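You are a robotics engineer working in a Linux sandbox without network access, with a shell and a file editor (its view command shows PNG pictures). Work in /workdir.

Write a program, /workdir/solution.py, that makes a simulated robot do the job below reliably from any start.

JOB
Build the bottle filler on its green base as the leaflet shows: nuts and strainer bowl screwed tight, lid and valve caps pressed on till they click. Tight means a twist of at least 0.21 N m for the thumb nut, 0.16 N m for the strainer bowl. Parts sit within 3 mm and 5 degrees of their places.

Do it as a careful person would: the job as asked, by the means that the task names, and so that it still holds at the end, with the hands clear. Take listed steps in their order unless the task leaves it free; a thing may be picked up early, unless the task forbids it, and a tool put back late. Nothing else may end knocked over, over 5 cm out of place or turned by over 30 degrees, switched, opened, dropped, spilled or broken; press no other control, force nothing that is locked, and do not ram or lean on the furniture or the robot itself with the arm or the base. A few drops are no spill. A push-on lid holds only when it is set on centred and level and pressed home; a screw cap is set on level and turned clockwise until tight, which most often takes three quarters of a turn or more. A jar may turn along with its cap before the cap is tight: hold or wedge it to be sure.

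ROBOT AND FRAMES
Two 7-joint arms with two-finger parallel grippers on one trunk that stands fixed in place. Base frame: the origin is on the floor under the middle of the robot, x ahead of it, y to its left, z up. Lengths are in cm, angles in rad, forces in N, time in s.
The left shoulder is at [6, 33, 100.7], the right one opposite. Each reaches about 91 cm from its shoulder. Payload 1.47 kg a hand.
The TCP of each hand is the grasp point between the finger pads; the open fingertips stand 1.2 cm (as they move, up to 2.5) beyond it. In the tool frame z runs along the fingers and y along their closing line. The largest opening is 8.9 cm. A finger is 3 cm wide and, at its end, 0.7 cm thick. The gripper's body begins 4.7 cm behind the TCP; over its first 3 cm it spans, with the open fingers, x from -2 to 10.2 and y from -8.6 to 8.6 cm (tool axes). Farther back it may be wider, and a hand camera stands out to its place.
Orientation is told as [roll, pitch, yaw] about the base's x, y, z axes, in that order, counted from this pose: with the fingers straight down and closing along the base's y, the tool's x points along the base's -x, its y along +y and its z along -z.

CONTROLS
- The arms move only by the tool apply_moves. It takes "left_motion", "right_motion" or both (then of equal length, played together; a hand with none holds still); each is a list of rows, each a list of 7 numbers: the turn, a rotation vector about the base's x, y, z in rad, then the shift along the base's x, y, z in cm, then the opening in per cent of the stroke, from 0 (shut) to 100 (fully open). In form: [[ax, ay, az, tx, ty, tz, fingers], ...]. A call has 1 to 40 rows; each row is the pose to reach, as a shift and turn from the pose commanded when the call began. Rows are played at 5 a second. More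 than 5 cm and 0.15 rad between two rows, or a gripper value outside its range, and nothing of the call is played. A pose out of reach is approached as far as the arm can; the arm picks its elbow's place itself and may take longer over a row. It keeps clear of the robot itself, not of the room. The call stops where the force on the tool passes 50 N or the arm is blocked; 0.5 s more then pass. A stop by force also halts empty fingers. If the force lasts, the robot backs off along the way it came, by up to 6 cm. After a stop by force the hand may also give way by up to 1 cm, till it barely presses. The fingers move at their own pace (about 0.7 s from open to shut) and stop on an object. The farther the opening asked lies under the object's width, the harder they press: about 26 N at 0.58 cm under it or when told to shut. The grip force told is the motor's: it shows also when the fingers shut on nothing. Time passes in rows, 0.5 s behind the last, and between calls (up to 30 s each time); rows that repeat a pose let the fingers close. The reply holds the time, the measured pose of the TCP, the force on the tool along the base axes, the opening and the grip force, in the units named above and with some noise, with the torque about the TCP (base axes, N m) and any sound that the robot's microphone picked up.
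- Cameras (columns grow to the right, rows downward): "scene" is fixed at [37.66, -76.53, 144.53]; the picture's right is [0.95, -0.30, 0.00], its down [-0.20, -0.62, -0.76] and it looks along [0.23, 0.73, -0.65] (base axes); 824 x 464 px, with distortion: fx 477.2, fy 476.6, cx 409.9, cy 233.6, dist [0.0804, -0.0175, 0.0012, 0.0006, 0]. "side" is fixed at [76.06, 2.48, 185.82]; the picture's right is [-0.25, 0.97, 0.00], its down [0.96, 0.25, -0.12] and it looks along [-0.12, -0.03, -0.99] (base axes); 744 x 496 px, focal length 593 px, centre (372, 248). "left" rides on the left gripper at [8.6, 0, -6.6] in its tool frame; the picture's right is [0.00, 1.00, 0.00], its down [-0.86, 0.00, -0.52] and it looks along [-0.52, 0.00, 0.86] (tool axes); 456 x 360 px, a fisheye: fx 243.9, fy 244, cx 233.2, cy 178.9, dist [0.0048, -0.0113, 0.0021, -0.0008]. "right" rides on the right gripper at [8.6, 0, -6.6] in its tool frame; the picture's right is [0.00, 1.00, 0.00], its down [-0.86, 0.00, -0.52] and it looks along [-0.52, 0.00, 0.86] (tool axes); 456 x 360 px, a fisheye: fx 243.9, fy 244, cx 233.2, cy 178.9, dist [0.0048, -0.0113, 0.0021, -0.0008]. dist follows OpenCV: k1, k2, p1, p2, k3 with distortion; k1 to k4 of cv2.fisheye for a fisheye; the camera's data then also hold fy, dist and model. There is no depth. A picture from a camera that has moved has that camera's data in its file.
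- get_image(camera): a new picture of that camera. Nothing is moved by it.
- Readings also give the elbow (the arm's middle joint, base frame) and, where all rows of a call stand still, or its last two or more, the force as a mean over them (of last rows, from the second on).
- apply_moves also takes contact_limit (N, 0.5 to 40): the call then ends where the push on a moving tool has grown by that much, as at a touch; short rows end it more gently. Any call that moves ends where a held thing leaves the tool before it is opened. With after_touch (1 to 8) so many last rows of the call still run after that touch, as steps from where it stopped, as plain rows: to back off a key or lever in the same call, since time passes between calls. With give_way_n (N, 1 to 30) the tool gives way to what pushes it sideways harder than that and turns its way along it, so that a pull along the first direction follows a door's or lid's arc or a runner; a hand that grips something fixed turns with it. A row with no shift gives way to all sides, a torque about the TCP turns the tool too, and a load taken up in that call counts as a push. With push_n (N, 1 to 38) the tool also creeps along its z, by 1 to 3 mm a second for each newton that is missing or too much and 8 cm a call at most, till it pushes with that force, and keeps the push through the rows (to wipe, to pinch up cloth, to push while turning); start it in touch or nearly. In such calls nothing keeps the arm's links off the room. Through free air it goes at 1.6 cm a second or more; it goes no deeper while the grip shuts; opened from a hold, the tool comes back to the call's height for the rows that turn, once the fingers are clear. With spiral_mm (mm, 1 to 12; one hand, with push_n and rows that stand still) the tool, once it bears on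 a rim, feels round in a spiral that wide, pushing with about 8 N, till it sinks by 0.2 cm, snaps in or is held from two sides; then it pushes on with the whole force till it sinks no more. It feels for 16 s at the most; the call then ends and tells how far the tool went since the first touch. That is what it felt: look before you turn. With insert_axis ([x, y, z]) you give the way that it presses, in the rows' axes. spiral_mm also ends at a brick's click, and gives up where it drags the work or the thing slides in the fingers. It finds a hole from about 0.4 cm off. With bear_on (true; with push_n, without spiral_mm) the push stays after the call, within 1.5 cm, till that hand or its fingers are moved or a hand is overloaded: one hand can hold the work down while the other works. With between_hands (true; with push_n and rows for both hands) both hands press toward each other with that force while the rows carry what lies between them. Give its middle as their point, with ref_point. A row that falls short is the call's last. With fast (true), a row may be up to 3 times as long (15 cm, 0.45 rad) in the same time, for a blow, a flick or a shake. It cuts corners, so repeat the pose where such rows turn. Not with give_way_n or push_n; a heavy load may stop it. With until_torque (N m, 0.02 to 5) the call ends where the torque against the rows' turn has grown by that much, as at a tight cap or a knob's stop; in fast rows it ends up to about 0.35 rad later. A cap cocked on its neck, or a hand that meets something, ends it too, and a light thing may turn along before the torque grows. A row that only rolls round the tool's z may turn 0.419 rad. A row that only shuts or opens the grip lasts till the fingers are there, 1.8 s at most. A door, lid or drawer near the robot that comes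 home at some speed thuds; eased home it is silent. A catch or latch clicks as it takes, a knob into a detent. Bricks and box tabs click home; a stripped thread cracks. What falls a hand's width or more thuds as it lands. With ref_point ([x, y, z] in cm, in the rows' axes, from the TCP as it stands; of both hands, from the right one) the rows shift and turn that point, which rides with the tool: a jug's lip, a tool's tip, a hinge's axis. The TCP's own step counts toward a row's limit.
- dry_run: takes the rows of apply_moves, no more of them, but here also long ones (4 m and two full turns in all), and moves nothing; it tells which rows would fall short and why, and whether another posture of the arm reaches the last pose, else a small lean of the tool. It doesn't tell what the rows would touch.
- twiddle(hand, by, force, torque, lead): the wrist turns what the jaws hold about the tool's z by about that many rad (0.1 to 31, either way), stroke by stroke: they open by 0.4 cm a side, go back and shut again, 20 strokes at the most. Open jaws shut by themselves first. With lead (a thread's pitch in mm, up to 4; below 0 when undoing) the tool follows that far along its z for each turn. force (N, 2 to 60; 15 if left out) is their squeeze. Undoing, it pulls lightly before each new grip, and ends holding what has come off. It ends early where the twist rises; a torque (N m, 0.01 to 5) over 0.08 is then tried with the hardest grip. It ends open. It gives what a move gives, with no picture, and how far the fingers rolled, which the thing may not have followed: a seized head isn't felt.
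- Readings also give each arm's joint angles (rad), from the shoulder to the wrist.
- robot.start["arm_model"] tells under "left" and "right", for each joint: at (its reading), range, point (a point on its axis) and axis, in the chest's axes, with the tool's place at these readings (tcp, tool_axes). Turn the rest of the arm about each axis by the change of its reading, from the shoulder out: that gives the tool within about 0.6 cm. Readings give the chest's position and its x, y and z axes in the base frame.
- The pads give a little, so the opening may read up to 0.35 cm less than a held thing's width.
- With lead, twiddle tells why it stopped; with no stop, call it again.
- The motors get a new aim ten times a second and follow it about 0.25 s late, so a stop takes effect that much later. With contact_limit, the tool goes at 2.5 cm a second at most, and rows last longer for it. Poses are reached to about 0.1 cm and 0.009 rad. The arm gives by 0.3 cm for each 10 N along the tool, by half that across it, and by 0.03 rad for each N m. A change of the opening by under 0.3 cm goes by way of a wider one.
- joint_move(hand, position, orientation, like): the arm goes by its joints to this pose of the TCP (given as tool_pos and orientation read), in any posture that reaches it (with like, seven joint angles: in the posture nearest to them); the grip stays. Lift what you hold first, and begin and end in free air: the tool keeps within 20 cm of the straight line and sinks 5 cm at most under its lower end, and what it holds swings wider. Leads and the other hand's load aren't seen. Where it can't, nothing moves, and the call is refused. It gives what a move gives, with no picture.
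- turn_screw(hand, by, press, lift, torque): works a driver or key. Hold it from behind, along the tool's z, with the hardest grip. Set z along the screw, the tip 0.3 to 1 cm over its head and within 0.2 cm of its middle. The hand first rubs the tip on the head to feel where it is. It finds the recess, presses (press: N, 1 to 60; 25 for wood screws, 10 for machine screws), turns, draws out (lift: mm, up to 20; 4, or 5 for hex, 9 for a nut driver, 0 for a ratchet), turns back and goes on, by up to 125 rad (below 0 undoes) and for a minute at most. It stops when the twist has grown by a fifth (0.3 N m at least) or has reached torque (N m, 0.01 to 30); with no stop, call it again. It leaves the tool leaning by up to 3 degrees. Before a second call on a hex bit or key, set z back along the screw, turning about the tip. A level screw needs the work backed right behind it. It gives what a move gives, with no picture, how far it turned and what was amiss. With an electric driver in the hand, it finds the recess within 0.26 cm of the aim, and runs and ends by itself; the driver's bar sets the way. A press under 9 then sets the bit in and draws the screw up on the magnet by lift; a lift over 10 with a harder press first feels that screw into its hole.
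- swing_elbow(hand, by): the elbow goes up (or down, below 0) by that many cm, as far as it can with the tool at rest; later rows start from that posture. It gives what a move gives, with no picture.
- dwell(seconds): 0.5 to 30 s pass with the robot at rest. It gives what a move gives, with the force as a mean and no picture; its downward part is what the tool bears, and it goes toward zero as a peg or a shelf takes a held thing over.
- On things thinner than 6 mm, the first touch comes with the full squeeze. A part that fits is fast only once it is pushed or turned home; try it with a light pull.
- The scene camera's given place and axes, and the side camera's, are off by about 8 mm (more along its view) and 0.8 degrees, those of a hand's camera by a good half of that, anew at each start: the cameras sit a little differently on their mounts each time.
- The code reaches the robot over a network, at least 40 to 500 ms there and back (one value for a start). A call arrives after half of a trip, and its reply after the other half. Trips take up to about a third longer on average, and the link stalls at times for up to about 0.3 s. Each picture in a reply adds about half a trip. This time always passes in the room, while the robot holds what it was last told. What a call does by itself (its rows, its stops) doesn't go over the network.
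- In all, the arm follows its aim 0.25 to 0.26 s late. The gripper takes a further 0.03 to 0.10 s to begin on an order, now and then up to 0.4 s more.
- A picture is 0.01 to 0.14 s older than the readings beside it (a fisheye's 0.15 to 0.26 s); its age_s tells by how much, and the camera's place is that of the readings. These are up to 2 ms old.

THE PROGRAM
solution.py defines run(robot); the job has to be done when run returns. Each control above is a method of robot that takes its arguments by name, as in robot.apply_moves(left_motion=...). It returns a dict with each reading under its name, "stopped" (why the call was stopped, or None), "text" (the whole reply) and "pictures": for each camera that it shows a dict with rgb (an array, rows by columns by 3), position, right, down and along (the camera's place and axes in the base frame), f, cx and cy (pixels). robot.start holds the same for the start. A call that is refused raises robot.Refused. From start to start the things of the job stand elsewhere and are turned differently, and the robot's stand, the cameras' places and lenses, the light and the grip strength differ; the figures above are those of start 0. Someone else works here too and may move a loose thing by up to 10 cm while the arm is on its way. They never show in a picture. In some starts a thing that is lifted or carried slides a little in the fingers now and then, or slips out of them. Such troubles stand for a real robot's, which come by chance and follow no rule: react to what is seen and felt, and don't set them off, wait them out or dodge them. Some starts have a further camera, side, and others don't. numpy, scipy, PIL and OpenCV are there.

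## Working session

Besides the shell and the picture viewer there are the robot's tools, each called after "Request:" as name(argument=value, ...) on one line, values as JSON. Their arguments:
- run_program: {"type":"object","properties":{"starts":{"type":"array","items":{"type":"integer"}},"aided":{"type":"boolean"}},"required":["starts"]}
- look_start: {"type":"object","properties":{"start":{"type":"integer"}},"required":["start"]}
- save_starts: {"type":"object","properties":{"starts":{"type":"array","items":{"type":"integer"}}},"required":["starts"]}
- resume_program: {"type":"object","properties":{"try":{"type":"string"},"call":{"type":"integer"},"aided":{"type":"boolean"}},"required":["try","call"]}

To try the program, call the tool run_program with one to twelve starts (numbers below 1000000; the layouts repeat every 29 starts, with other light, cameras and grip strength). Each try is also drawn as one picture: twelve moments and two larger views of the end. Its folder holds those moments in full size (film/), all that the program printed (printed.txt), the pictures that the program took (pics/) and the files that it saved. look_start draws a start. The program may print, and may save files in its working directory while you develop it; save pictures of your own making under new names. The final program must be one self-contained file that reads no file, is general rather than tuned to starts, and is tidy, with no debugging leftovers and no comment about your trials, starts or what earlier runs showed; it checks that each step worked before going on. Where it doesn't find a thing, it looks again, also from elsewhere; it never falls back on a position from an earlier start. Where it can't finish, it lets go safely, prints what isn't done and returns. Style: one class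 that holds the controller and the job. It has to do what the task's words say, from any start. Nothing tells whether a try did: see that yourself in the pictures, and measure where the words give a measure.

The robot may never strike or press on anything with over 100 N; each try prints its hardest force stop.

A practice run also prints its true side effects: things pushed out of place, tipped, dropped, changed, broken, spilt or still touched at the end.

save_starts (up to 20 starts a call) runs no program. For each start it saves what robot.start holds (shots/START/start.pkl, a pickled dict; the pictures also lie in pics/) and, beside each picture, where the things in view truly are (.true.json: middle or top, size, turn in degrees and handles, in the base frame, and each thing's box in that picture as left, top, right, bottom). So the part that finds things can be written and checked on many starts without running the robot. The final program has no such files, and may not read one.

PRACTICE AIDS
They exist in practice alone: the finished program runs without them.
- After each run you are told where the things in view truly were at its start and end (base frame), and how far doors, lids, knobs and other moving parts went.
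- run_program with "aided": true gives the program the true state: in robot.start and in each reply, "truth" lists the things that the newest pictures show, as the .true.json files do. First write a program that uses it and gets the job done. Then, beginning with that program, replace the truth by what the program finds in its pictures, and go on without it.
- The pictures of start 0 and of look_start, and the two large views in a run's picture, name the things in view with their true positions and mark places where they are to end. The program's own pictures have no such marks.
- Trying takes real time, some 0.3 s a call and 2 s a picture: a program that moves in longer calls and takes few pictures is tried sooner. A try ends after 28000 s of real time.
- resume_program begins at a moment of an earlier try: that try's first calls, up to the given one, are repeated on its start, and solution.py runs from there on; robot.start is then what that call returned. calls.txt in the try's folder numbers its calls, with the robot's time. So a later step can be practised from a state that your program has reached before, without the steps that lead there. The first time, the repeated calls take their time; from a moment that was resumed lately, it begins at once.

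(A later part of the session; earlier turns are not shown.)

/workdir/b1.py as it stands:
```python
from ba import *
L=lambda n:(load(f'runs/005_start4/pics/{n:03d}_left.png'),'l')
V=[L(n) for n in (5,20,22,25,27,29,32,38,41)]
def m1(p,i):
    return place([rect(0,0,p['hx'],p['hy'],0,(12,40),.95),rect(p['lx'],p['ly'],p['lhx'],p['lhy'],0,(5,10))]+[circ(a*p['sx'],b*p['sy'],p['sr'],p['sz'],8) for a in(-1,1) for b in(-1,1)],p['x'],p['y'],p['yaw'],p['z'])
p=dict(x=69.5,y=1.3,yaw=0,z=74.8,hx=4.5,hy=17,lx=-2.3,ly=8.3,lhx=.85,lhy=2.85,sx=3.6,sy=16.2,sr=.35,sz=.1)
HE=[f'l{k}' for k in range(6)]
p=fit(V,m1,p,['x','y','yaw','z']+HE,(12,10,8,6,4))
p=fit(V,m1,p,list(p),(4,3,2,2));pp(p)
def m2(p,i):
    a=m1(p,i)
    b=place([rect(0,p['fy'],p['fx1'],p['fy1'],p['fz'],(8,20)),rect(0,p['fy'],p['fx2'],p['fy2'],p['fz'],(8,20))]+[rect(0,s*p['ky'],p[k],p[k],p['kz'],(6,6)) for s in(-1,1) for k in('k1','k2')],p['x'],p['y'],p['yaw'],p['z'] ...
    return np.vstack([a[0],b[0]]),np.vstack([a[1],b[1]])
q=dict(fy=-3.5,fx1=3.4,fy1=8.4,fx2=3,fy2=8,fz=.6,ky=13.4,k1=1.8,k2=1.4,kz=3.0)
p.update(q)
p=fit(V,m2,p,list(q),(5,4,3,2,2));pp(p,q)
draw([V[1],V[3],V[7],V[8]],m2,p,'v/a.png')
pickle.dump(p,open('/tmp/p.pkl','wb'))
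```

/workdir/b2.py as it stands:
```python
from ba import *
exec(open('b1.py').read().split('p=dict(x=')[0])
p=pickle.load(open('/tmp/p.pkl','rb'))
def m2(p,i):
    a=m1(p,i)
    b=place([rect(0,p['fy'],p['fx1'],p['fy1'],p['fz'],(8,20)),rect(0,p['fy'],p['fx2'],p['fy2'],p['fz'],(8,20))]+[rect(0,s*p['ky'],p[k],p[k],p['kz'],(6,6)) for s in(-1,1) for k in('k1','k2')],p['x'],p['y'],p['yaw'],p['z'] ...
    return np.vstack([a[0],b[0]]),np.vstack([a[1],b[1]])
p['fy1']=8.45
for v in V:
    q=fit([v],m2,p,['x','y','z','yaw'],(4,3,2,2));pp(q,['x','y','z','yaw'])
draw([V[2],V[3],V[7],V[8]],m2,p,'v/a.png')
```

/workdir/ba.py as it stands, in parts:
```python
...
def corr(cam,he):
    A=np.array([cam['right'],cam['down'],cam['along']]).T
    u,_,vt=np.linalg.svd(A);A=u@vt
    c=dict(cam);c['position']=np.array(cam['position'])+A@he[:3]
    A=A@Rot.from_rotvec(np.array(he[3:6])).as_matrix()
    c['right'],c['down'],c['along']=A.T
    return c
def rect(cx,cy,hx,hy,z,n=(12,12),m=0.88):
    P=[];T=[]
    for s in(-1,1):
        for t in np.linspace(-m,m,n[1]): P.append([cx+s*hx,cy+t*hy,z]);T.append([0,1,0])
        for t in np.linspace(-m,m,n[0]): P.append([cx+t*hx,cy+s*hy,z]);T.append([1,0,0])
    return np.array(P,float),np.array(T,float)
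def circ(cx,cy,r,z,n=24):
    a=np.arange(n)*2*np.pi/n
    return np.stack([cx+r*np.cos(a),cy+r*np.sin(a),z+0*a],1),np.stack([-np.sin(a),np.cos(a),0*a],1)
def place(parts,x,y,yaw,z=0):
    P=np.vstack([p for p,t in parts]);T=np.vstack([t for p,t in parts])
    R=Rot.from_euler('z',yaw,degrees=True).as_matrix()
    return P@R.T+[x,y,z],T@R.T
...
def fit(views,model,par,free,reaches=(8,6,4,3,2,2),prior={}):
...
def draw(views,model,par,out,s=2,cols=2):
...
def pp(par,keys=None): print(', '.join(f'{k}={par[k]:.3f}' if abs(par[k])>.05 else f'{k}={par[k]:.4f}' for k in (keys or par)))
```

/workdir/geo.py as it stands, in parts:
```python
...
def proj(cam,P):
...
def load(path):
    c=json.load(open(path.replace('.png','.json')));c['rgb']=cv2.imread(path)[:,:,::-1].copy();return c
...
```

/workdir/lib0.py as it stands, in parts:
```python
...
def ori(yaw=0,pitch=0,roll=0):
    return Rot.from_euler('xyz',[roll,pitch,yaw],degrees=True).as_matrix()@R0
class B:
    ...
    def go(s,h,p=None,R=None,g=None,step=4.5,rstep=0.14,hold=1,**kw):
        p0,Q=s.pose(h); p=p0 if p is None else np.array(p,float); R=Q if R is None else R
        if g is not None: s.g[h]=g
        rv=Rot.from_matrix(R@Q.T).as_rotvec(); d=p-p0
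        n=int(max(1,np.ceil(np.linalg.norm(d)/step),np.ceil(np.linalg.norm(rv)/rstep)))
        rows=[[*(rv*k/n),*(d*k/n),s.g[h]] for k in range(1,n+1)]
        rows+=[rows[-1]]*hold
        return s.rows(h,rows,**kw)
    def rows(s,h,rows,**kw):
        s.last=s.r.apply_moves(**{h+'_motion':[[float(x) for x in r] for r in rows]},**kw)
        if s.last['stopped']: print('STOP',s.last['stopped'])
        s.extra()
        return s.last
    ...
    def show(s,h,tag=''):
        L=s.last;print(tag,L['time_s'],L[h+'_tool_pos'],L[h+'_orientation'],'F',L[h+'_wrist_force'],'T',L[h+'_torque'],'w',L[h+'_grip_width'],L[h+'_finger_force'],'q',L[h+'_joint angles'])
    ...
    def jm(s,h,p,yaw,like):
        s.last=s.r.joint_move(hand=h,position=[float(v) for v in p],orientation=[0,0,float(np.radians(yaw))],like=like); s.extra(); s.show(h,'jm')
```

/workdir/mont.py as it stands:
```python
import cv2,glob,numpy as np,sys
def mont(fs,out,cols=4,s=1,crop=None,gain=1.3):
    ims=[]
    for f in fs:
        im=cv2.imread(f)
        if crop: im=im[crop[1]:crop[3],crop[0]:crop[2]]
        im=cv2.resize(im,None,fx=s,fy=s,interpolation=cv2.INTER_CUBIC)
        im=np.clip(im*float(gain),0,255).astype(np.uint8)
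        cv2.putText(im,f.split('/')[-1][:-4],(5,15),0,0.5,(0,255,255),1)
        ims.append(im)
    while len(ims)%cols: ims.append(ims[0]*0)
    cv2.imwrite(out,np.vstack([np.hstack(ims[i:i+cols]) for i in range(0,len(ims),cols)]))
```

View /workdir/v/a.png

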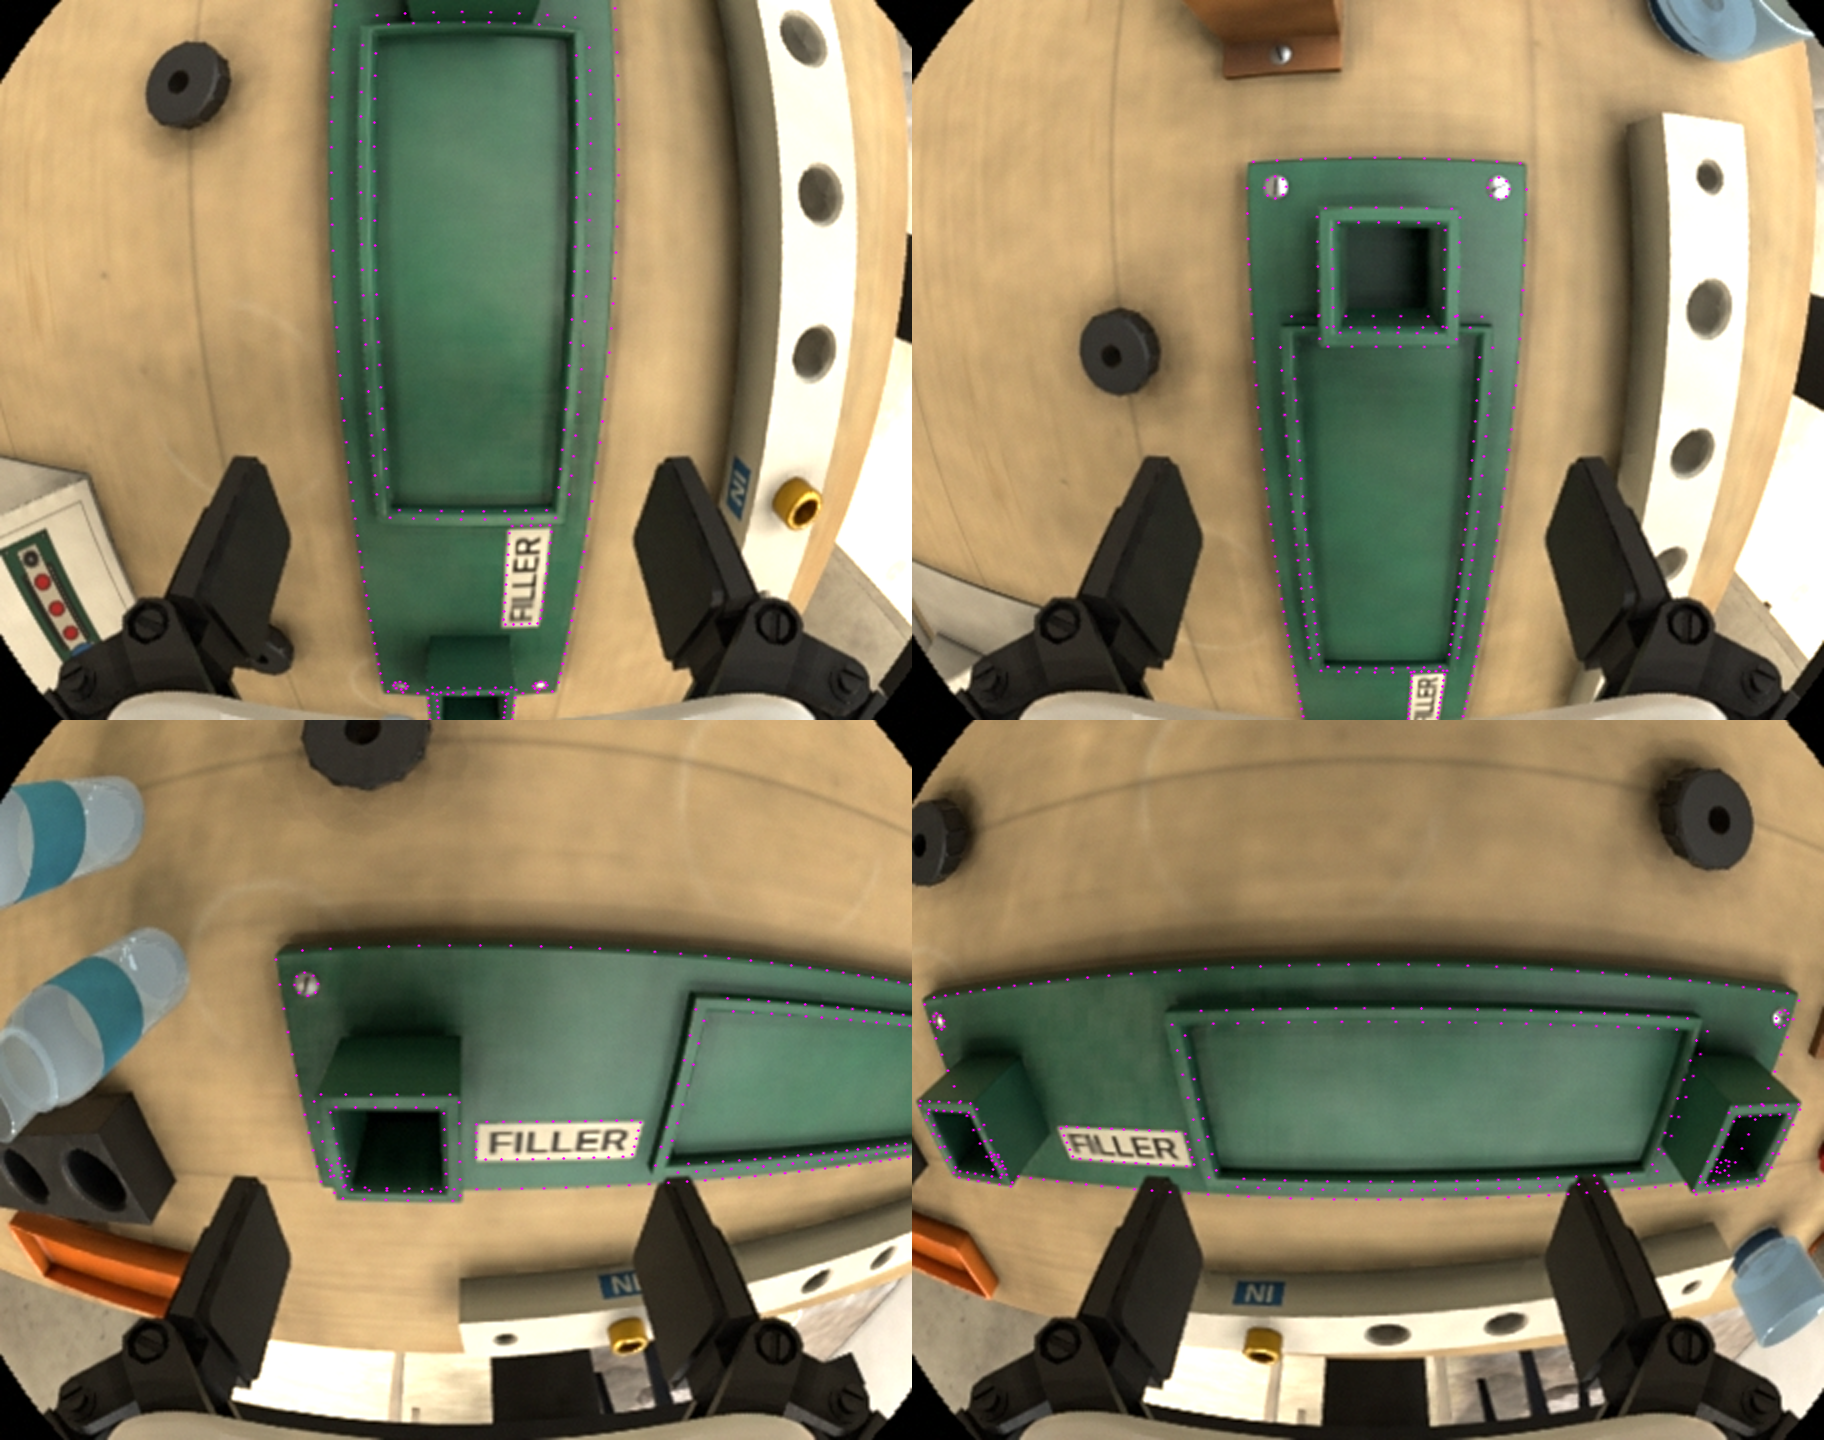

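```bash
cd /workdir; cat > e1.py <<'E'
def run(robot):
    b=B(robot); b.extra=lambda:None
    b.jm('right',[55,-35,102],90,[0,0,0,1.7,0,1.7,0])
    b.jm('left',[55,35,102],90,[0,0,0,1.7,0,1.7,0])
    h='left'
    b.go(h,[69.5,10,90],ori(90,15))
    b.go(h,[69.5,10,84],ori(90,15))
    b.show(h,'start')
    for d in ([0,0,0,-3,0,0],[0,0,0,1,0,0],[0,0,0,0,3,0],[0,0,0,0,-2,0],[0,0,0,0,0,3],[0,0,0,0,0,-2],[0,0,.14,0,0,0],[0,0,-.14,0,0,0],[.1,0,0,0,0,0],[-.1,0,0,0,0,0]):
        b.rows(h,[d+[100],d+[100],d+[100],[0]*6+[100],[0]*6+[100]]); b.show(h,str(d))
        robot.get_image(camera=h)
        b.last=robot.dwell(seconds=0.7); b.show(h,'   dwell')
        robot.get_image(camera=h)
    for k in range(8):
        b.rows(h,[[0,0,0,0.05,0,0,100]]); b.show(h,'x+.05')
    for k in range(8):
        b.rows(h,[[0,0,0,-0.05,0,0,100]]); b.show(h,'x-.05')
    for k in range(8):
        b.rows(h,[[0,0,0,0,-0.05,0,100]]); b.show(h,'y-.05')
    for k in range(8):
        b.rows(h,[[0,0,0,0,0.05,0,100]]); b.show(h,'y+.05')
    b.go(h,[69.5,10,92],ori(90,15))
    for g in (80,60,45,35,25,12,0):
        b.rows(h,[[0]*6+[g]]); b.show(h,'g%d'%g);robot.get_image(camera=h)
E
cat lib0.py e1.py > solution.py
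```

```text
(no output)
```

Request:
run_program(starts=[4])

```text
start 4: the program ran to its end; ended at 95 s after 91 calls; force stops 0; side effects: none; picture: runs/006_start4/film.png
truly, at the start (base frame, cm): drip pan middle [56.6, 33.3, 74.9], turned -95.0 degrees; bottle nest middle [65.6, 33.0, 75.4], turned -85.0 degrees; sample bottle middle [73.4, 37.7, 78.1], turned -123.0 degrees; sample bottle middle [78.8, 23.7, 78.1], turned -103.0 degrees; sample bottle middle [73.6, 22.9, 78.1], turned -96.0 degrees; filler column middle [73.0, -22.5, 83.1], turned -90.0 degrees; filler column middle [73.0, -27.7, 83.1], turned -90.0 degrees; manifold middle [57.7, -2.7, 75.9], turned -85.0 degrees; filling spout middle [73.0, -32.7, 79.3], turned -90.0 degrees; filling spout middle [73.0, -37.5, 79.3], turned -90.0 degrees; filling spout middle [73.0, -42.3, 79.3], turned -90.0 degrees; strainer middle [55.8, -33.0, 75.9], turned -91.0 degrees; thumb nut middle [79.7, 15.0, 74.8], turned -89.0 degrees; thumb nut middle [79.1, -9.7, 74.8], turned -122.0 degrees; valve cap middle [65.4, -25.2, 75.0], turned -100.0 degrees; valve cap middle [65.8, -32.1, 75.0], turned -73.0 degrees
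truly, at the end (base frame, cm): drip pan middle [56.6, 33.3, 74.9], turned -95.0 degrees; bottle nest middle [65.6, 33.0, 75.4], turned -85.0 degrees; sample bottle middle [73.4, 37.7, 78.1], turned -123.0 degrees; sample bottle middle [78.8, 23.7, 78.1], turned -103.0 degrees; sample bottle middle [73.6, 22.9, 78.1], turned -96.0 degrees; filler column middle [73.0, -22.5, 83.1], turned -90.0 degrees; filler column middle [73.0, -27.7, 83.1], turned -90.0 degrees; manifold middle [57.7, -2.7, 75.9], turned -85.0 degrees; filling spout middle [73.0, -32.7, 79.3], turned -90.0 degrees; filling spout middle [73.0, -37.5, 79.3], turned -90.0 degrees; filling spout middle [73.0, -42.3, 79.3], turned -90.0 degrees; strainer middle [55.8, -33.0, 75.9], turned -91.0 degrees; thumb nut middle [79.7, 15.0, 74.8], turned -89.0 degrees; thumb nut middle [79.1, -9.7, 74.8], turned -122.0 degrees; valve cap middle [65.4, -25.2, 75.0], turned -100.0 degrees; valve cap middle [65.8, -32.1, 75.0], turned -73.0 degrees
-0.5, -0.4] T [0.0, -0.01, -0.02] w 8.89 0.1 q [-0.283, 0.997, 0.897, 1.295, -0.538, 1.051, -1.019]
y+.05 76.4 [69.4, 9.8, 84.15] [-0.007, 0.267, 1.573] F [1.3, -0.5, -0.8] T [0.0, 0.02, -0.01] w 8.89 0.1 q [-0.283, 0.997, 0.897, 1.295, -0.538, 1.051, -1.019]
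y+.05 77.3 [69.44, 9.8, 84.05] [-0.007, 0.267, 1.573] F [0.5, -0.3, -0.2] T [0.03, 0.03, -0.01] w 8.89 0.0 q [-0.283, 0.998, 0.897, 1.295, -0.539, 1.049, -1.019]
y+.05 78.3 [69.48, 9.94, 84.16] [-0.007, 0.267, 1.573] F [-0.3, 0.1, 0.4] T [-0.01, 0.04, -0.03] w 8.89 0.0 q [-0.286, 0.997, 0.897, 1.295, -0.538, 1.051, -1.023]
y+.05 79.2 [69.47, 9.92, 84.15] [-0.007, 0.267, 1.573] F [-0.6, 0.2, 0.0] T [-0.01, 0.0, 0.02] w 8.89 0.0 q [-0.284, 0.997, 0.897, 1.295, -0.538, 1.051, -1.023]
y+.05 80.2 [69.42, 10.02, 84.17] [-0.007, 0.267, 1.573] F [0.5, 0.3, -0.4] T [0.02, 0.05, 0.02] w 8.89 0.0 q [-0.29, 0.995, 0.899, 1.299, -0.538, 1.049, -1.023]
y+.05 81.1 [69.38, 10.14, 84.1] [-0.007, 0.267, 1.573] F [-0.2, -0.6, 0.6] T [-0.01, -0.01, 0.0] w 8.89 0.1 q [-0.293, 0.993, 0.899, 1.304, -0.538, 1.047, -1.025]
y+.05 82.1 [69.4, 10.15, 84.03] [-0.007, 0.267, 1.573] F [-0.2, -0.3, 0.3] T [-0.03, -0.02, -0.03] w 8.89 0.1 q [-0.291, 0.993, 0.897, 1.304, -0.538, 1.045, -1.025]
y+.05 83.1 [69.39, 10.15, 84.03] [-0.007, 0.267, 1.573] F [0.5, 0.0, -0.9] T [0.0, 0.0, 0.04] w 8.89 0.1 q [-0.291, 0.993, 0.897, 1.304, -0.538, 1.045, -1.025]
g80 85.6 [69.49, 10.1, 92.04] [0.004, 0.263, 1.566] F [0.4, 0.3, -1.4] T [0.02, 0.07, 0.01] w 7.07 0.1 q [-0.272, 0.93, 0.956, 1.171, -0.497, 1.237, -1.037]
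g60 87.1 [69.49, 10.1, 92.05] [0.004, 0.263, 1.566] F [-0.5, 0.1, 1.1] T [0.02, -0.01, 0.0] w 5.27 0.0 q [-0.272, 0.93, 0.956, 1.171, -0.497, 1.237, -1.037]
g45 88.6 [69.49, 10.09, 92.05] [0.004, 0.263, 1.566] F [-0.7, -0.7, 0.5] T [0.01, 0.03, 0.0] w 3.98 0.0 q [-0.272, 0.93, 0.956, 1.171, -0.497, 1.237, -1.037]
g35 90.1 [69.49, 10.09, 92.05] [0.004, 0.263, 1.566] F [1.0, -0.6, -0.2] T [0.0, 0.0, -0.04] w 3.1 0.0 q [-0.272, 0.93, 0.956, 1.171, -0.497, 1.237, -1.037]
g25 91.6 [69.49, 10.1, 92.05] [0.004, 0.263, 1.566] F [0.1, -0.5, 0.5] T [-0.01, -0.06, 0.02] w 2.2 0.0 q [-0.272, 0.93, 0.956, 1.171, -0.497, 1.237, -1.037]
g12 93.2 [69.49, 10.1, 92.05] [0.004, 0.263, 1.566] F [-0.3, -0.3, 0.0] T [0.03, -0.03, 0.03] w 1.07 0.1 q [-0.272, 0.93, 0.956, 1.171, -0.497, 1.237, -1.037]
g0 94.7 [69.49, 10.09, 92.05] [0.004, 0.263, 1.566] F [-0.2, 0.1, 0.4] T [0.03, -0.02, -0.01] w 0.0 22.4 q [-0.272, 0.93, 0.956, 1.171, -0.497, 1.237, -1.037]
```

```bash
cd /workdir; grep -v dwell runs/006_start4/printed.txt | sed -n 3,37p | sed 's/F .* q/q/' | cut -c1-170; cat > b3.py <<'E'
from ba import *
import glob,io,contextlib
src=open('b2.py').read();exec(src.split('for v in V')[0])
for f in sorted(glob.glob('runs/006_start4/pics/*left.png'))[1:21]:
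    c=load(f)
    with contextlib.redirect_stdout(io.StringIO()): q=fit([(c,'l')],m2,p,['x','y','z','yaw'],(4,3,2))
    print(f[-12:],c['position'],c['age_s'],end=' ');pp(q,['x','y','z','yaw'])
from mont import *
mont(sorted(glob.glob('runs/006_start4/pics/*left.png'))[20:],'v/a.png',4,1,None,2.5)
E
python3 b3.py
```

```text
start 12.8 [69.36, 10.31, 83.79] [0.0, 0.267, 1.569] q [-0.3, 1.009, 0.913, 1.297, -0.553, 1.058, -1.025]
[0, 0, 0, -3, 0, 0] 14.6 [69.12, 10.13, 84.14] [-0.002, 0.267, 1.574] q [-0.3, 0.99, 0.908, 1.316, -0.541, 1.049, -1.016]
[0, 0, 0, 1, 0, 0] 18.5 [69.18, 10.16, 84.14] [-0.003, 0.267, 1.574] q [-0.298, 0.99, 0.904, 1.312, -0.539, 1.047, -1.018]
[0, 0, 0, 0, 3, 0] 22.7 [69.52, 10.27, 84.07] [-0.002, 0.267, 1.576] q [-0.298, 1.007, 0.915, 1.292, -0.557, 1.061, -1.016]
[0, 0, 0, 0, -2, 0] 26.7 [69.45, 10.19, 84.08] [-0.002, 0.267, 1.574] q [-0.295, 1.004, 0.909, 1.293, -0.55, 1.059, -1.018]
[0, 0, 0, 0, 0, 3] 30.6 [69.48, 10.24, 84.28] [-0.002, 0.267, 1.576] q [-0.291, 0.997, 0.902, 1.292, -0.539, 1.059, -1.023]
[0, 0, 0, 0, 0, -2] 34.7 [69.27, 10.04, 84.1] [-0.003, 0.267, 1.576] q [-0.29, 0.991, 0.897, 1.306, -0.534, 1.049, -1.019]
[0, 0, 0.14, 0, 0, 0] 38.6 [69.39, 10.17, 84.16] [-0.004, 0.267, 1.571] q [-0.3, 1.005, 0.918, 1.297, -0.559, 1.061, -1.016]
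[0, 0, -0.14, 0, 0, 0] 42.5 [69.34, 10.19, 84.16] [-0.004, 0.265, 1.571] q [-0.298, 1.0, 0.913, 1.3, -0.552, 1.058, -1.019]
[0.1, 0, 0, 0, 0, 0] 46.5 [69.3, 10.24, 84.16] [-0.005, 0.267, 1.574] q [-0.3, 0.993, 0.908, 1.309, -0.546, 1.049, -1.018]
[-0.1, 0, 0, 0, 0, 0] 50.5 [69.32, 10.2, 84.18] [-0.007, 0.267, 1.572] q [-0.297, 0.991, 0.904, 1.309, -0.541, 1.047, -1.021]
x+.05 53.6 [69.42, 10.24, 84.07] [-0.005, 0.267, 1.572] q [-0.295, 0.995, 0.902, 1.304, -0.541, 1.047, -1.023]
x+.05 54.6 [69.41, 10.24, 84.08] [-0.007, 0.267, 1.573] q [-0.295, 0.995, 0.902, 1.304, -0.541, 1.047, -1.023]
x+.05 55.5 [69.41, 10.24, 84.08] [-0.007, 0.267, 1.573] q [-0.295, 0.995, 0.902, 1.304, -0.541, 1.047, -1.023]
x+.05 56.5 [69.45, 10.15, 84.08] [-0.005, 0.267, 1.572] q [-0.291, 0.997, 0.901, 1.299, -0.541, 1.049, -1.023]
x+.05 57.5 [69.53, 10.2, 84.08] [-0.005, 0.267, 1.572] q [-0.29, 0.998, 0.901, 1.293, -0.541, 1.051, -1.025]
x+.05 58.4 [69.62, 10.13, 84.05] [-0.005, 0.267, 1.572] q [-0.286, 1.004, 0.899, 1.285, -0.541, 1.056, -1.026]
x+.05 59.3 [69.63, 10.18, 84.11] [-0.007, 0.267, 1.572] q [-0.288, 1.002, 0.899, 1.288, -0.541, 1.054, -1.026]
x+.05 60.3 [69.77, 10.1, 84.09] [-0.005, 0.267, 1.573] q [-0.281, 1.005, 0.897, 1.278, -0.541, 1.058, -1.028]
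x-.05 61.3 [69.78, 10.12, 84.11] [-0.007, 0.267, 1.573] q [-0.283, 1.005, 0.897, 1.278, -0.541, 1.058, -1.028]
x-.05 62.2 [69.73, 10.15, 84.11] [-0.007, 0.267, 1.573] q [-0.284, 1.004, 0.897, 1.283, -0.541, 1.056, -1.028]
x-.05 63.2 [69.65, 10.15, 84.08] [-0.007, 0.267, 1.573] q [-0.286, 1.002, 0.897, 1.286, -0.541, 1.054, -1.026]
x-.05 64.1 [69.57, 10.26, 84.04] [-0.007, 0.267, 1.573] q [-0.291, 0.998, 0.899, 1.295, -0.541, 1.051, -1.026]
x-.05 65.1 [69.48, 10.2, 84.02] [-0.007, 0.267, 1.573] q [-0.291, 0.997, 0.899, 1.3, -0.539, 1.047, -1.025]
x-.05 66.0 [69.49, 10.2, 84.02] [-0.007, 0.267, 1.573] q [-0.291, 0.997, 0.899, 1.3, -0.539, 1.047, -1.025]
x-.05 67.0 [69.35, 10.24, 84.03] [-0.007, 0.267, 1.573] q [-0.297, 0.991, 0.901, 1.311, -0.539, 1.044, -1.023]
x-.05 67.9 [69.36, 10.25, 84.02] [-0.007, 0.267, 1.573] q [-0.297, 0.993, 0.901, 1.309, -0.539, 1.044, -1.023]
y-.05 68.9 [69.3, 10.1, 84.0] [-0.007, 0.267, 1.573] q [-0.295, 0.991, 0.901, 1.311, -0.539, 1.044, -1.021]
y-.05 69.8 [69.24, 9.98, 84.02] [-0.005, 0.267, 1.573] q [-0.293, 0.991, 0.901, 1.311, -0.539, 1.042, -1.019]
y-.05 70.7 [69.25, 9.99, 84.03] [-0.007, 0.267, 1.573] q [-0.293, 0.991, 0.901, 1.311, -0.539, 1.042, -1.019]
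y-.05 71.7 [69.24, 9.98, 84.15] [-0.007, 0.267, 1.573] q [-0.293, 0.99, 0.901, 1.311, -0.539, 1.044, -1.019]
y-.05 72.6 [69.33, 9.97, 84.11] [-0.005, 0.267, 1.573] q [-0.29, 0.993, 0.899, 1.304, -0.538, 1.047, -1.021]
y-.05 73.6 [69.33, 9.96, 84.16] [-0.007, 0.267, 1.573] q [-0.29, 0.993, 0.899, 1.304, -0.538, 1.047, -1.021]
y-.05 74.5 [69.38, 9.9, 84.15] [-0.005, 0.267, 1.573] q [-0.286, 0.995, 0.899, 1.299, -0.538, 1.049, -1.019]
y-.05 75.5 [69.4, 9.79, 84.14] [-0.005, 0.267, 1.573] q [-0.283, 0.997, 0.897, 1.295, -0.538, 1.051, -1.019]
008_left.png [69.13, 3.66, 92.73] 0.22 x=69.533, y=1.196, z=75.156, yaw=-0.094
010_left.png [69.12, 3.65, 92.73] 0.218 x=69.476, y=1.175, z=75.177, yaw=-0.096
013_left.png [69.14, 3.64, 92.73] 0.212 x=69.484, y=1.171, z=75.167, yaw=-0.112
015_left.png [69.15, 3.64, 92.73] 0.219 x=69.484, y=1.175, z=75.170, yaw=-0.144
018_left.png [69.47, 3.75, 92.67] 0.236 x=69.482, y=1.164, z=75.222, yaw=-0.132
020_left.png [69.46, 3.74, 92.67] 0.224 x=69.485, y=1.166, z=75.204, yaw=-0.095
022_left.png [69.43, 3.66, 92.73] 0.231 x=69.520, y=1.160, z=75.220, yaw=-0.080
025_left.png [69.43, 3.66, 92.72] 0.229 x=69.495, y=1.141, z=75.177, yaw=-0.104
027_left.png [69.43, 3.73, 92.87] 0.236 x=69.471, y=1.148, z=75.165, yaw=-0.052
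029_left.png [69.43, 3.73, 92.88] 0.224 x=69.473, y=1.153, z=75.179, yaw=-0.085
032_left.png [69.23, 3.5, 92.71] 0.214 x=69.493, y=1.127, z=75.193, yaw=-0.112
034_left.png [69.23, 3.5, 92.7] 0.212 x=69.490, y=1.138, z=75.199, yaw=-0.102
036_left.png [69.33, 3.63, 92.75] 0.209 x=69.489, y=1.129, z=75.186, yaw=-0.107
039_left.png [69.33, 3.63, 92.75] 0.234 x=69.497, y=1.132, z=75.190, yaw=-0.119
041_left.png [69.24, 3.62, 92.75] 0.234 x=69.471, y=1.126, z=75.195, yaw=-0.126
043_left.png [69.25, 3.62, 92.74] 0.228 x=69.478, y=1.113, z=75.188, yaw=-0.120
046_left.png [69.2, 3.64, 92.77] 0.232 x=69.467, y=1.075, z=75.192, yaw=-0.112
048_left.png [69.2, 3.64, 92.76] 0.23 x=69.474, y=1.130, z=75.180, yaw=-0.064
050_left.png [69.23, 3.67, 92.79] 0.234 x=69.486, y=1.158, z=75.187, yaw=-0.069
053_left.png [69.22, 3.66, 92.79] 0.222 x=69.472, y=1.144, z=75.198, yaw=-0.102
```

View /workdir/v/a.png

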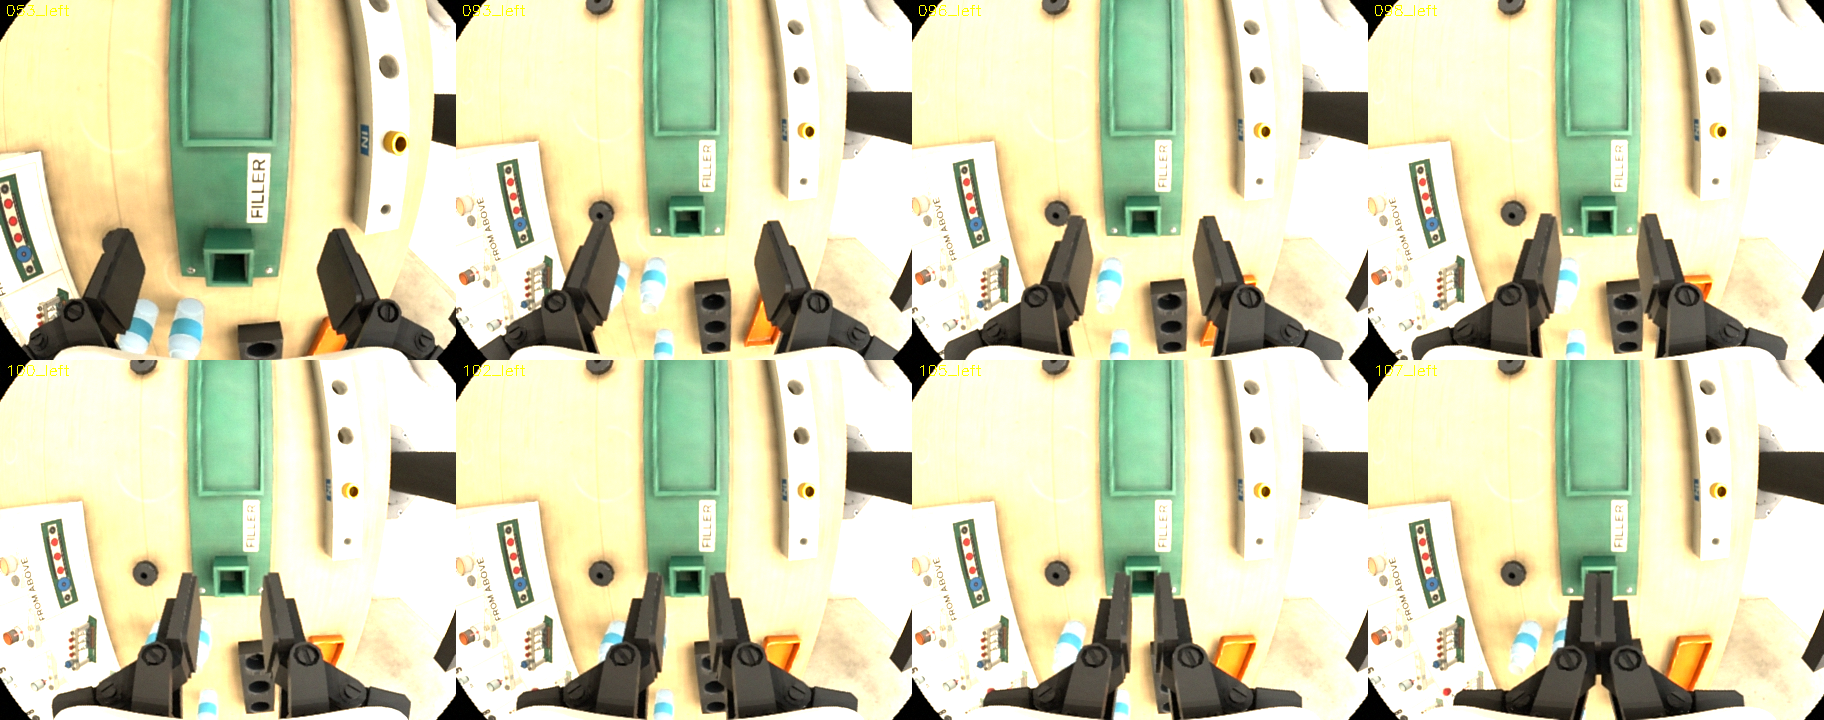

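```bash
cd /workdir; cat > b4.py <<'E'
from ba import *
src=open('b2.py').read();exec(src.split('for v in V')[0])
R=lambda n:(load(f'runs/005_start4/pics/{n:03d}_right.png'),'r')
# manifold, local y along, inlet at +y
def mm(p,i):
    return place([rect(0,0,p['mx'],p['my'],0,(5,40),.93)]+[circ(0,s*p['e'],p['er'],0,12) for s in(-1,1)]+[circ(0,p['h0']+k*p['hd'],p['hr'],0,16) for k in(-1,0,1)]+[circ(0,p['ny'],p['nr'],p['nz'],16),circ(0,p['ny'],p['ni'],p['nz'],16)],p['x'],p['y'],p['yaw'],p['z'])
q=dict(x=57.7,y=-2.7,yaw=5,z=76.8,mx=1.8,my=15.5,e=13.5,er=.45,h0=-3.6,hd=5.2,hr=.8,ny=7.5,nr=.8,ni=.55,nz=1)
VV=[L(n) for n in(20,25,29,32,36)]
r=fit(VV,mm,dict(p,**q),list(q),(8,6,4,3,2,2));pp(r,q)
draw(VV[2:4],mm,r,'v/a.png')
def mn(p,i):
    return place([rect(0,0,p['mx'],p['my'],0,(8,25),.93)]+[circ(0,k*p['hd'],p['hr'],0,24) for k in(-1,0,1)],p['x'],p['y'],p['yaw'],p['z'])
q=dict(x=65.6,y=33,yaw=5,z=76.8,mx=2.4,my=7.4,hd=5.2,hr=1.7)
VV=[L(n) for n in(5,12,14,16)]
r=fit(VV,mn,dict(p,**q),list(q),(6,4,3,2,2));pp(r,q)
def mp(p,i):
    return place([rect(0,0,p['mx'],p['my'],0,(8,25),.85)],p['x'],p['y'],p['yaw'],p['z'])
q=dict(x=56.6,y=33.3,yaw=-5,z=75.8,mx=2.8,my=7.8)
r=fit(VV[:3],mp,dict(p,**q),list(q),(6,4,3,2,2));pp(r,q)
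def mt(p,i):
    return place([circ(0,0,p['r'],0),circ(0,0,p['ri'],0)],p['x'],p['y'],0,p['z'])
q=dict(x=79.1,y=-9.7,z=75.7,r=1.45,ri=.35)
r=fit([L(n) for n in(22,25,27,41)],mt,dict(p,**q),list(q),(5,4,3,2,2));pp(r,q)
# right hand-eye
VR=[R(n) for n in(44,47,49,52,54,58,61,65,69)]
def mr(p,i):
    a=m2(p,i)
    b=place([circ(55.8,-33,p['s1'],77.8),circ(55.8,-33,p['s2'],77.8),circ(65.4,-25.2,p['c'],76),circ(65.8,-32.1,p['c'],76)]+[circ(73,y,p['h'],p['hz']) for y in(-32.7,-37.5,-42.3)],0,0,0)
    if i not in(0,6,8): return b
    return np.vstack([a[0],b[0]]),np.vstack([a[1],b[1]])
q=dict(s1=2.2,s2=1.8,c=1.4,h=1.3,hz=82.2)
HR=[f'r{k}' for k in range(6)]
r=fit(VR,mr,dict(p,**q),HR,(12,9,6,4))
r=fit(VR,mr,r,HR+list(q),(4,3,2));pp(r,HR+list(q))
pickle.dump(r,open('/tmp/p2.pkl','wb'))
def crop(v,P,half=5.5,s=420):
    c=corr(v[0],[r.get(f'{v[1]}{k}') for k in range(6)]);P=np.array(P,float)
    d=P-c['position'];d[2]=0;d/=np.linalg.norm(d);e=np.array([d[1],-d[0],0])
    a,b=np.meshgrid(np.linspace(-half,half,s),np.linspace(half,-half,s))
    uv=proj(c,P+a[...,None]*e+b[...,None]*[0,0,1]).astype(np.float32)
    im=np.clip(cv2.remap(c['rgb'],uv[...,0],uv[...,1],cv2.INTER_CUBIC)[:,:,::-1]*1.4,0,255).astype(np.uint8).copy()
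    for z in range(int(P[2]-half)+1,int(P[2]+half)+1):
        y=int((P[2]+half-z)/2/half*(s-1));cv2.putText(im,str(z),(2,y+4),0,.35,(0,255,255))
        for x in range(-3,4): cv2.circle(im,(int((x+half)/2/half*(s-1)),y),1,(0,255,255),-1)
    return im
ims=[crop(L(16),[73.4,37.7,78.5]),crop(VR[2],[57.3,-22,77.5]),crop(VR[3],[55.8,-33,76]),crop(VR[7],[73,-37.5,81]),crop(VR[8],[73,-27.7,88]),crop(VR[8],[73,-27.7,78]),crop(L(41),[57,4.8,77]),crop(VR[3],[65.8,-32.1,75])]
cv2.imwrite('v/b.png',np.vstack([np.hstack(ims[:4]),np.hstack(ims[4:])]))
E
python3 b4.py
```

```text
n [78, 92, 99, 159, 139] med [0.25, 0.27, 0.34, 0.23, 0.6]
x=57.657, y=-2.589, yaw=4.875, z=76.850, mx=1.823, my=15.534, e=13.535, er=0.592, h0=-3.512, hd=5.498, hr=1.079, ny=7.631, nr=0.732, ni=0.732, nz=1.191
n [136, 94, 137, 114] med [0.51, 0.23, 0.53, 0.72]
x=65.612, y=32.976, yaw=4.963, z=77.148, mx=2.388, my=7.303, hd=5.520, hr=1.565
n [66, 66, 56] med [0.53, 0.26, 0.2]
x=56.702, y=33.358, yaw=-4.913, z=76.150, mx=2.635, my=7.490
n [47, 48, 45, 48] med [0.72, 0.33, 0.71, 0.23]
x=79.160, y=-9.664, z=75.910, r=1.444, ri=0.394
n [380, 83, 72, 128, 131, 159, 411, 119, 491] med [0.7, 1.15, 1.34, 0.81, 1.31, 0.62, 0.61, 1.18, 0.78]
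n [372, 77, 70, 128, 127, 158, 394, 115, 469] med [0.53, 0.59, 1.01, 0.57, 0.83, 0.61, 0.42, 0.52, 0.47]
r0=0.215, r1=0.319, r2=-0.151, r3=-0.0104, r4=0.0043, r5=0.0043, s1=2.174, s2=1.902, c=1.466, h=1.286, hz=82.412
```

View /workdir/v/b.png

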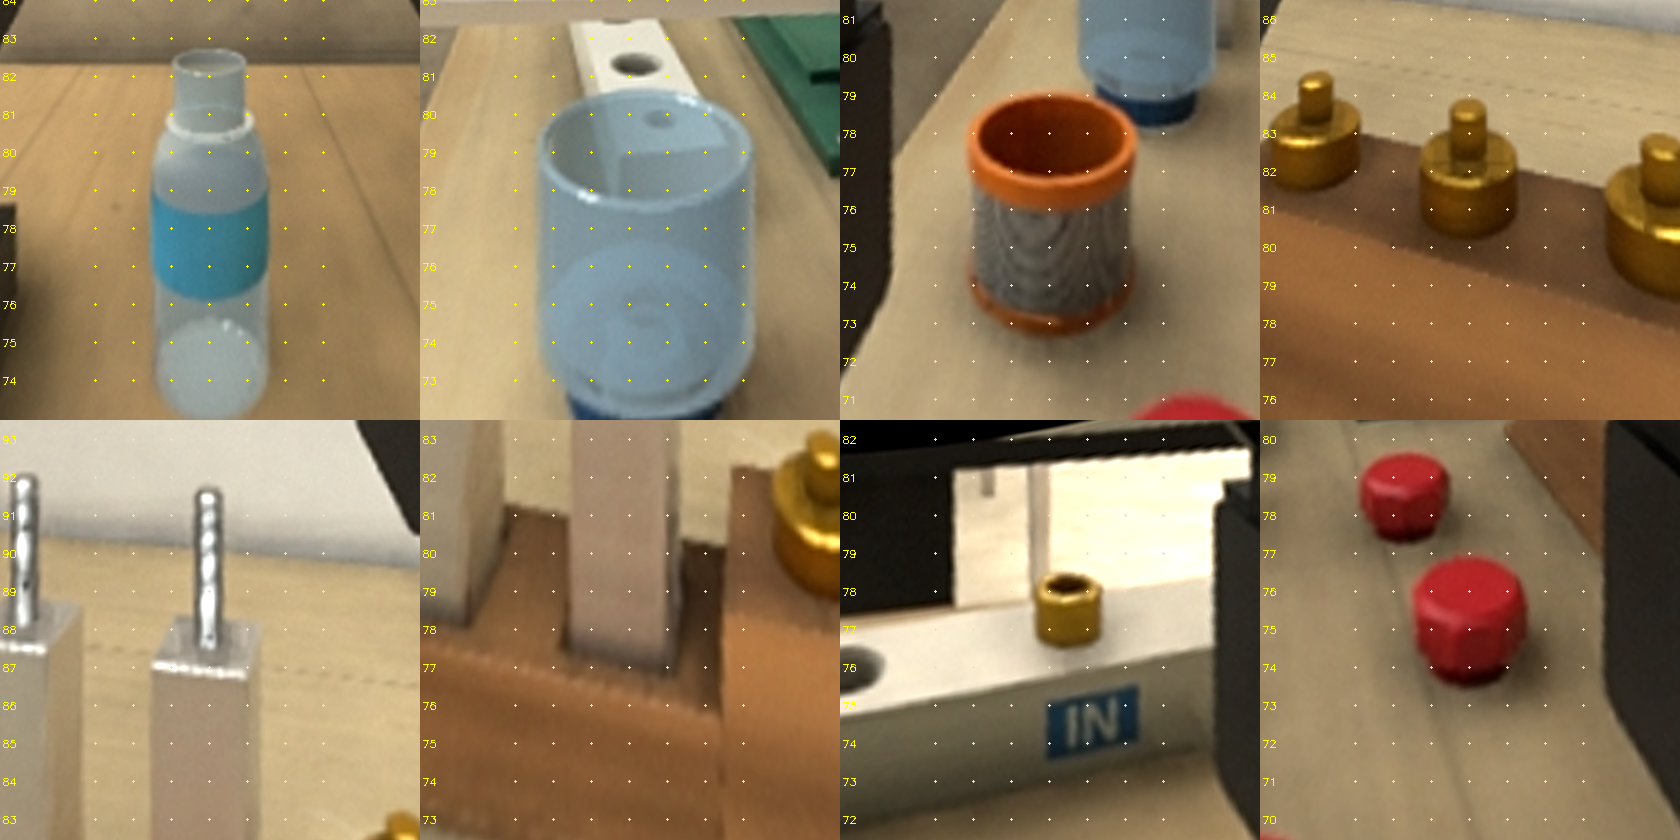

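```bash
cd /workdir; cat > e1.py <<'E'
def run(robot):
    b=B(robot); b.extra=lambda:None
    b.jm('right',[55,-35,102],90,[0,0,0,1.7,0,1.7,0])
    b.jm('left',[55,35,102],90,[0,0,0,1.7,0,1.7,0])
    def V(h,p,yaw,pitch):
        b.go(h,p,ori(yaw,pitch),hold=3); b.show(h); robot.get_image(camera=h)
    V('left',[63,27,97],90,20)
    V('left',[69,12,90],90,30)
    V('left',[69,8,86],90,5)
    V('left',[69,8,86],170,25)
    V('left',[71,10,92],150,35)
    V('left',[65,8,88],240,0)
    V('left',[63,6,90],300,-20)
    b.go('left',[58,20,98],ori(200))
    V('left',[72,24,97],170,35)
    b.go('left',[55,35,102],ori(180))
    b.go('right',[63,-25,99],ori(180,10))
    V('right',[63,-25,99],270,20)
    V('right',[69,-10,90],270,30)
    V('right',[68,-6,86],270,5)
    V('right',[69,-6,86],190,25)
    V('right',[71,-8,92],210,35)
    V('right',[63,-6,88],120,0)
    V('right',[61,-4,90],60,-20)
    b.go('right',[58,-20,100],ori(120))
    V('right',[61,-43,83],180,10)
    b.go('right',[55,-35,92],ori(120))
    V('right',[55,-26,85],90,-25)
    V('right',[60,-50,82],90,-20)
    b.go('right',[50,-20,102],ori(90))
    b.go('left',[50,14,95],ori(180))
    V('right',[50,-2,106],90,-55)
    b.go('left',[50,14,95],ori(90),g=35);b.show('left')
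    robot.get_image(camera='right')
    b.go('left',[50,14,95],ori(180));b.show('left')
    robot.get_image(camera='right')
    b.go('right',[50,-25,106],ori(90))
E
cat lib0.py e1.py > solution.py; python3 - <<'E'
from mont import *
mont([f'shots/{s}/pics/000_{c}.png' for s in range(0,29,3) for c in('left','right')],'v/a.png',5,0.8,None,1)
E
```

```text
(no output)
```

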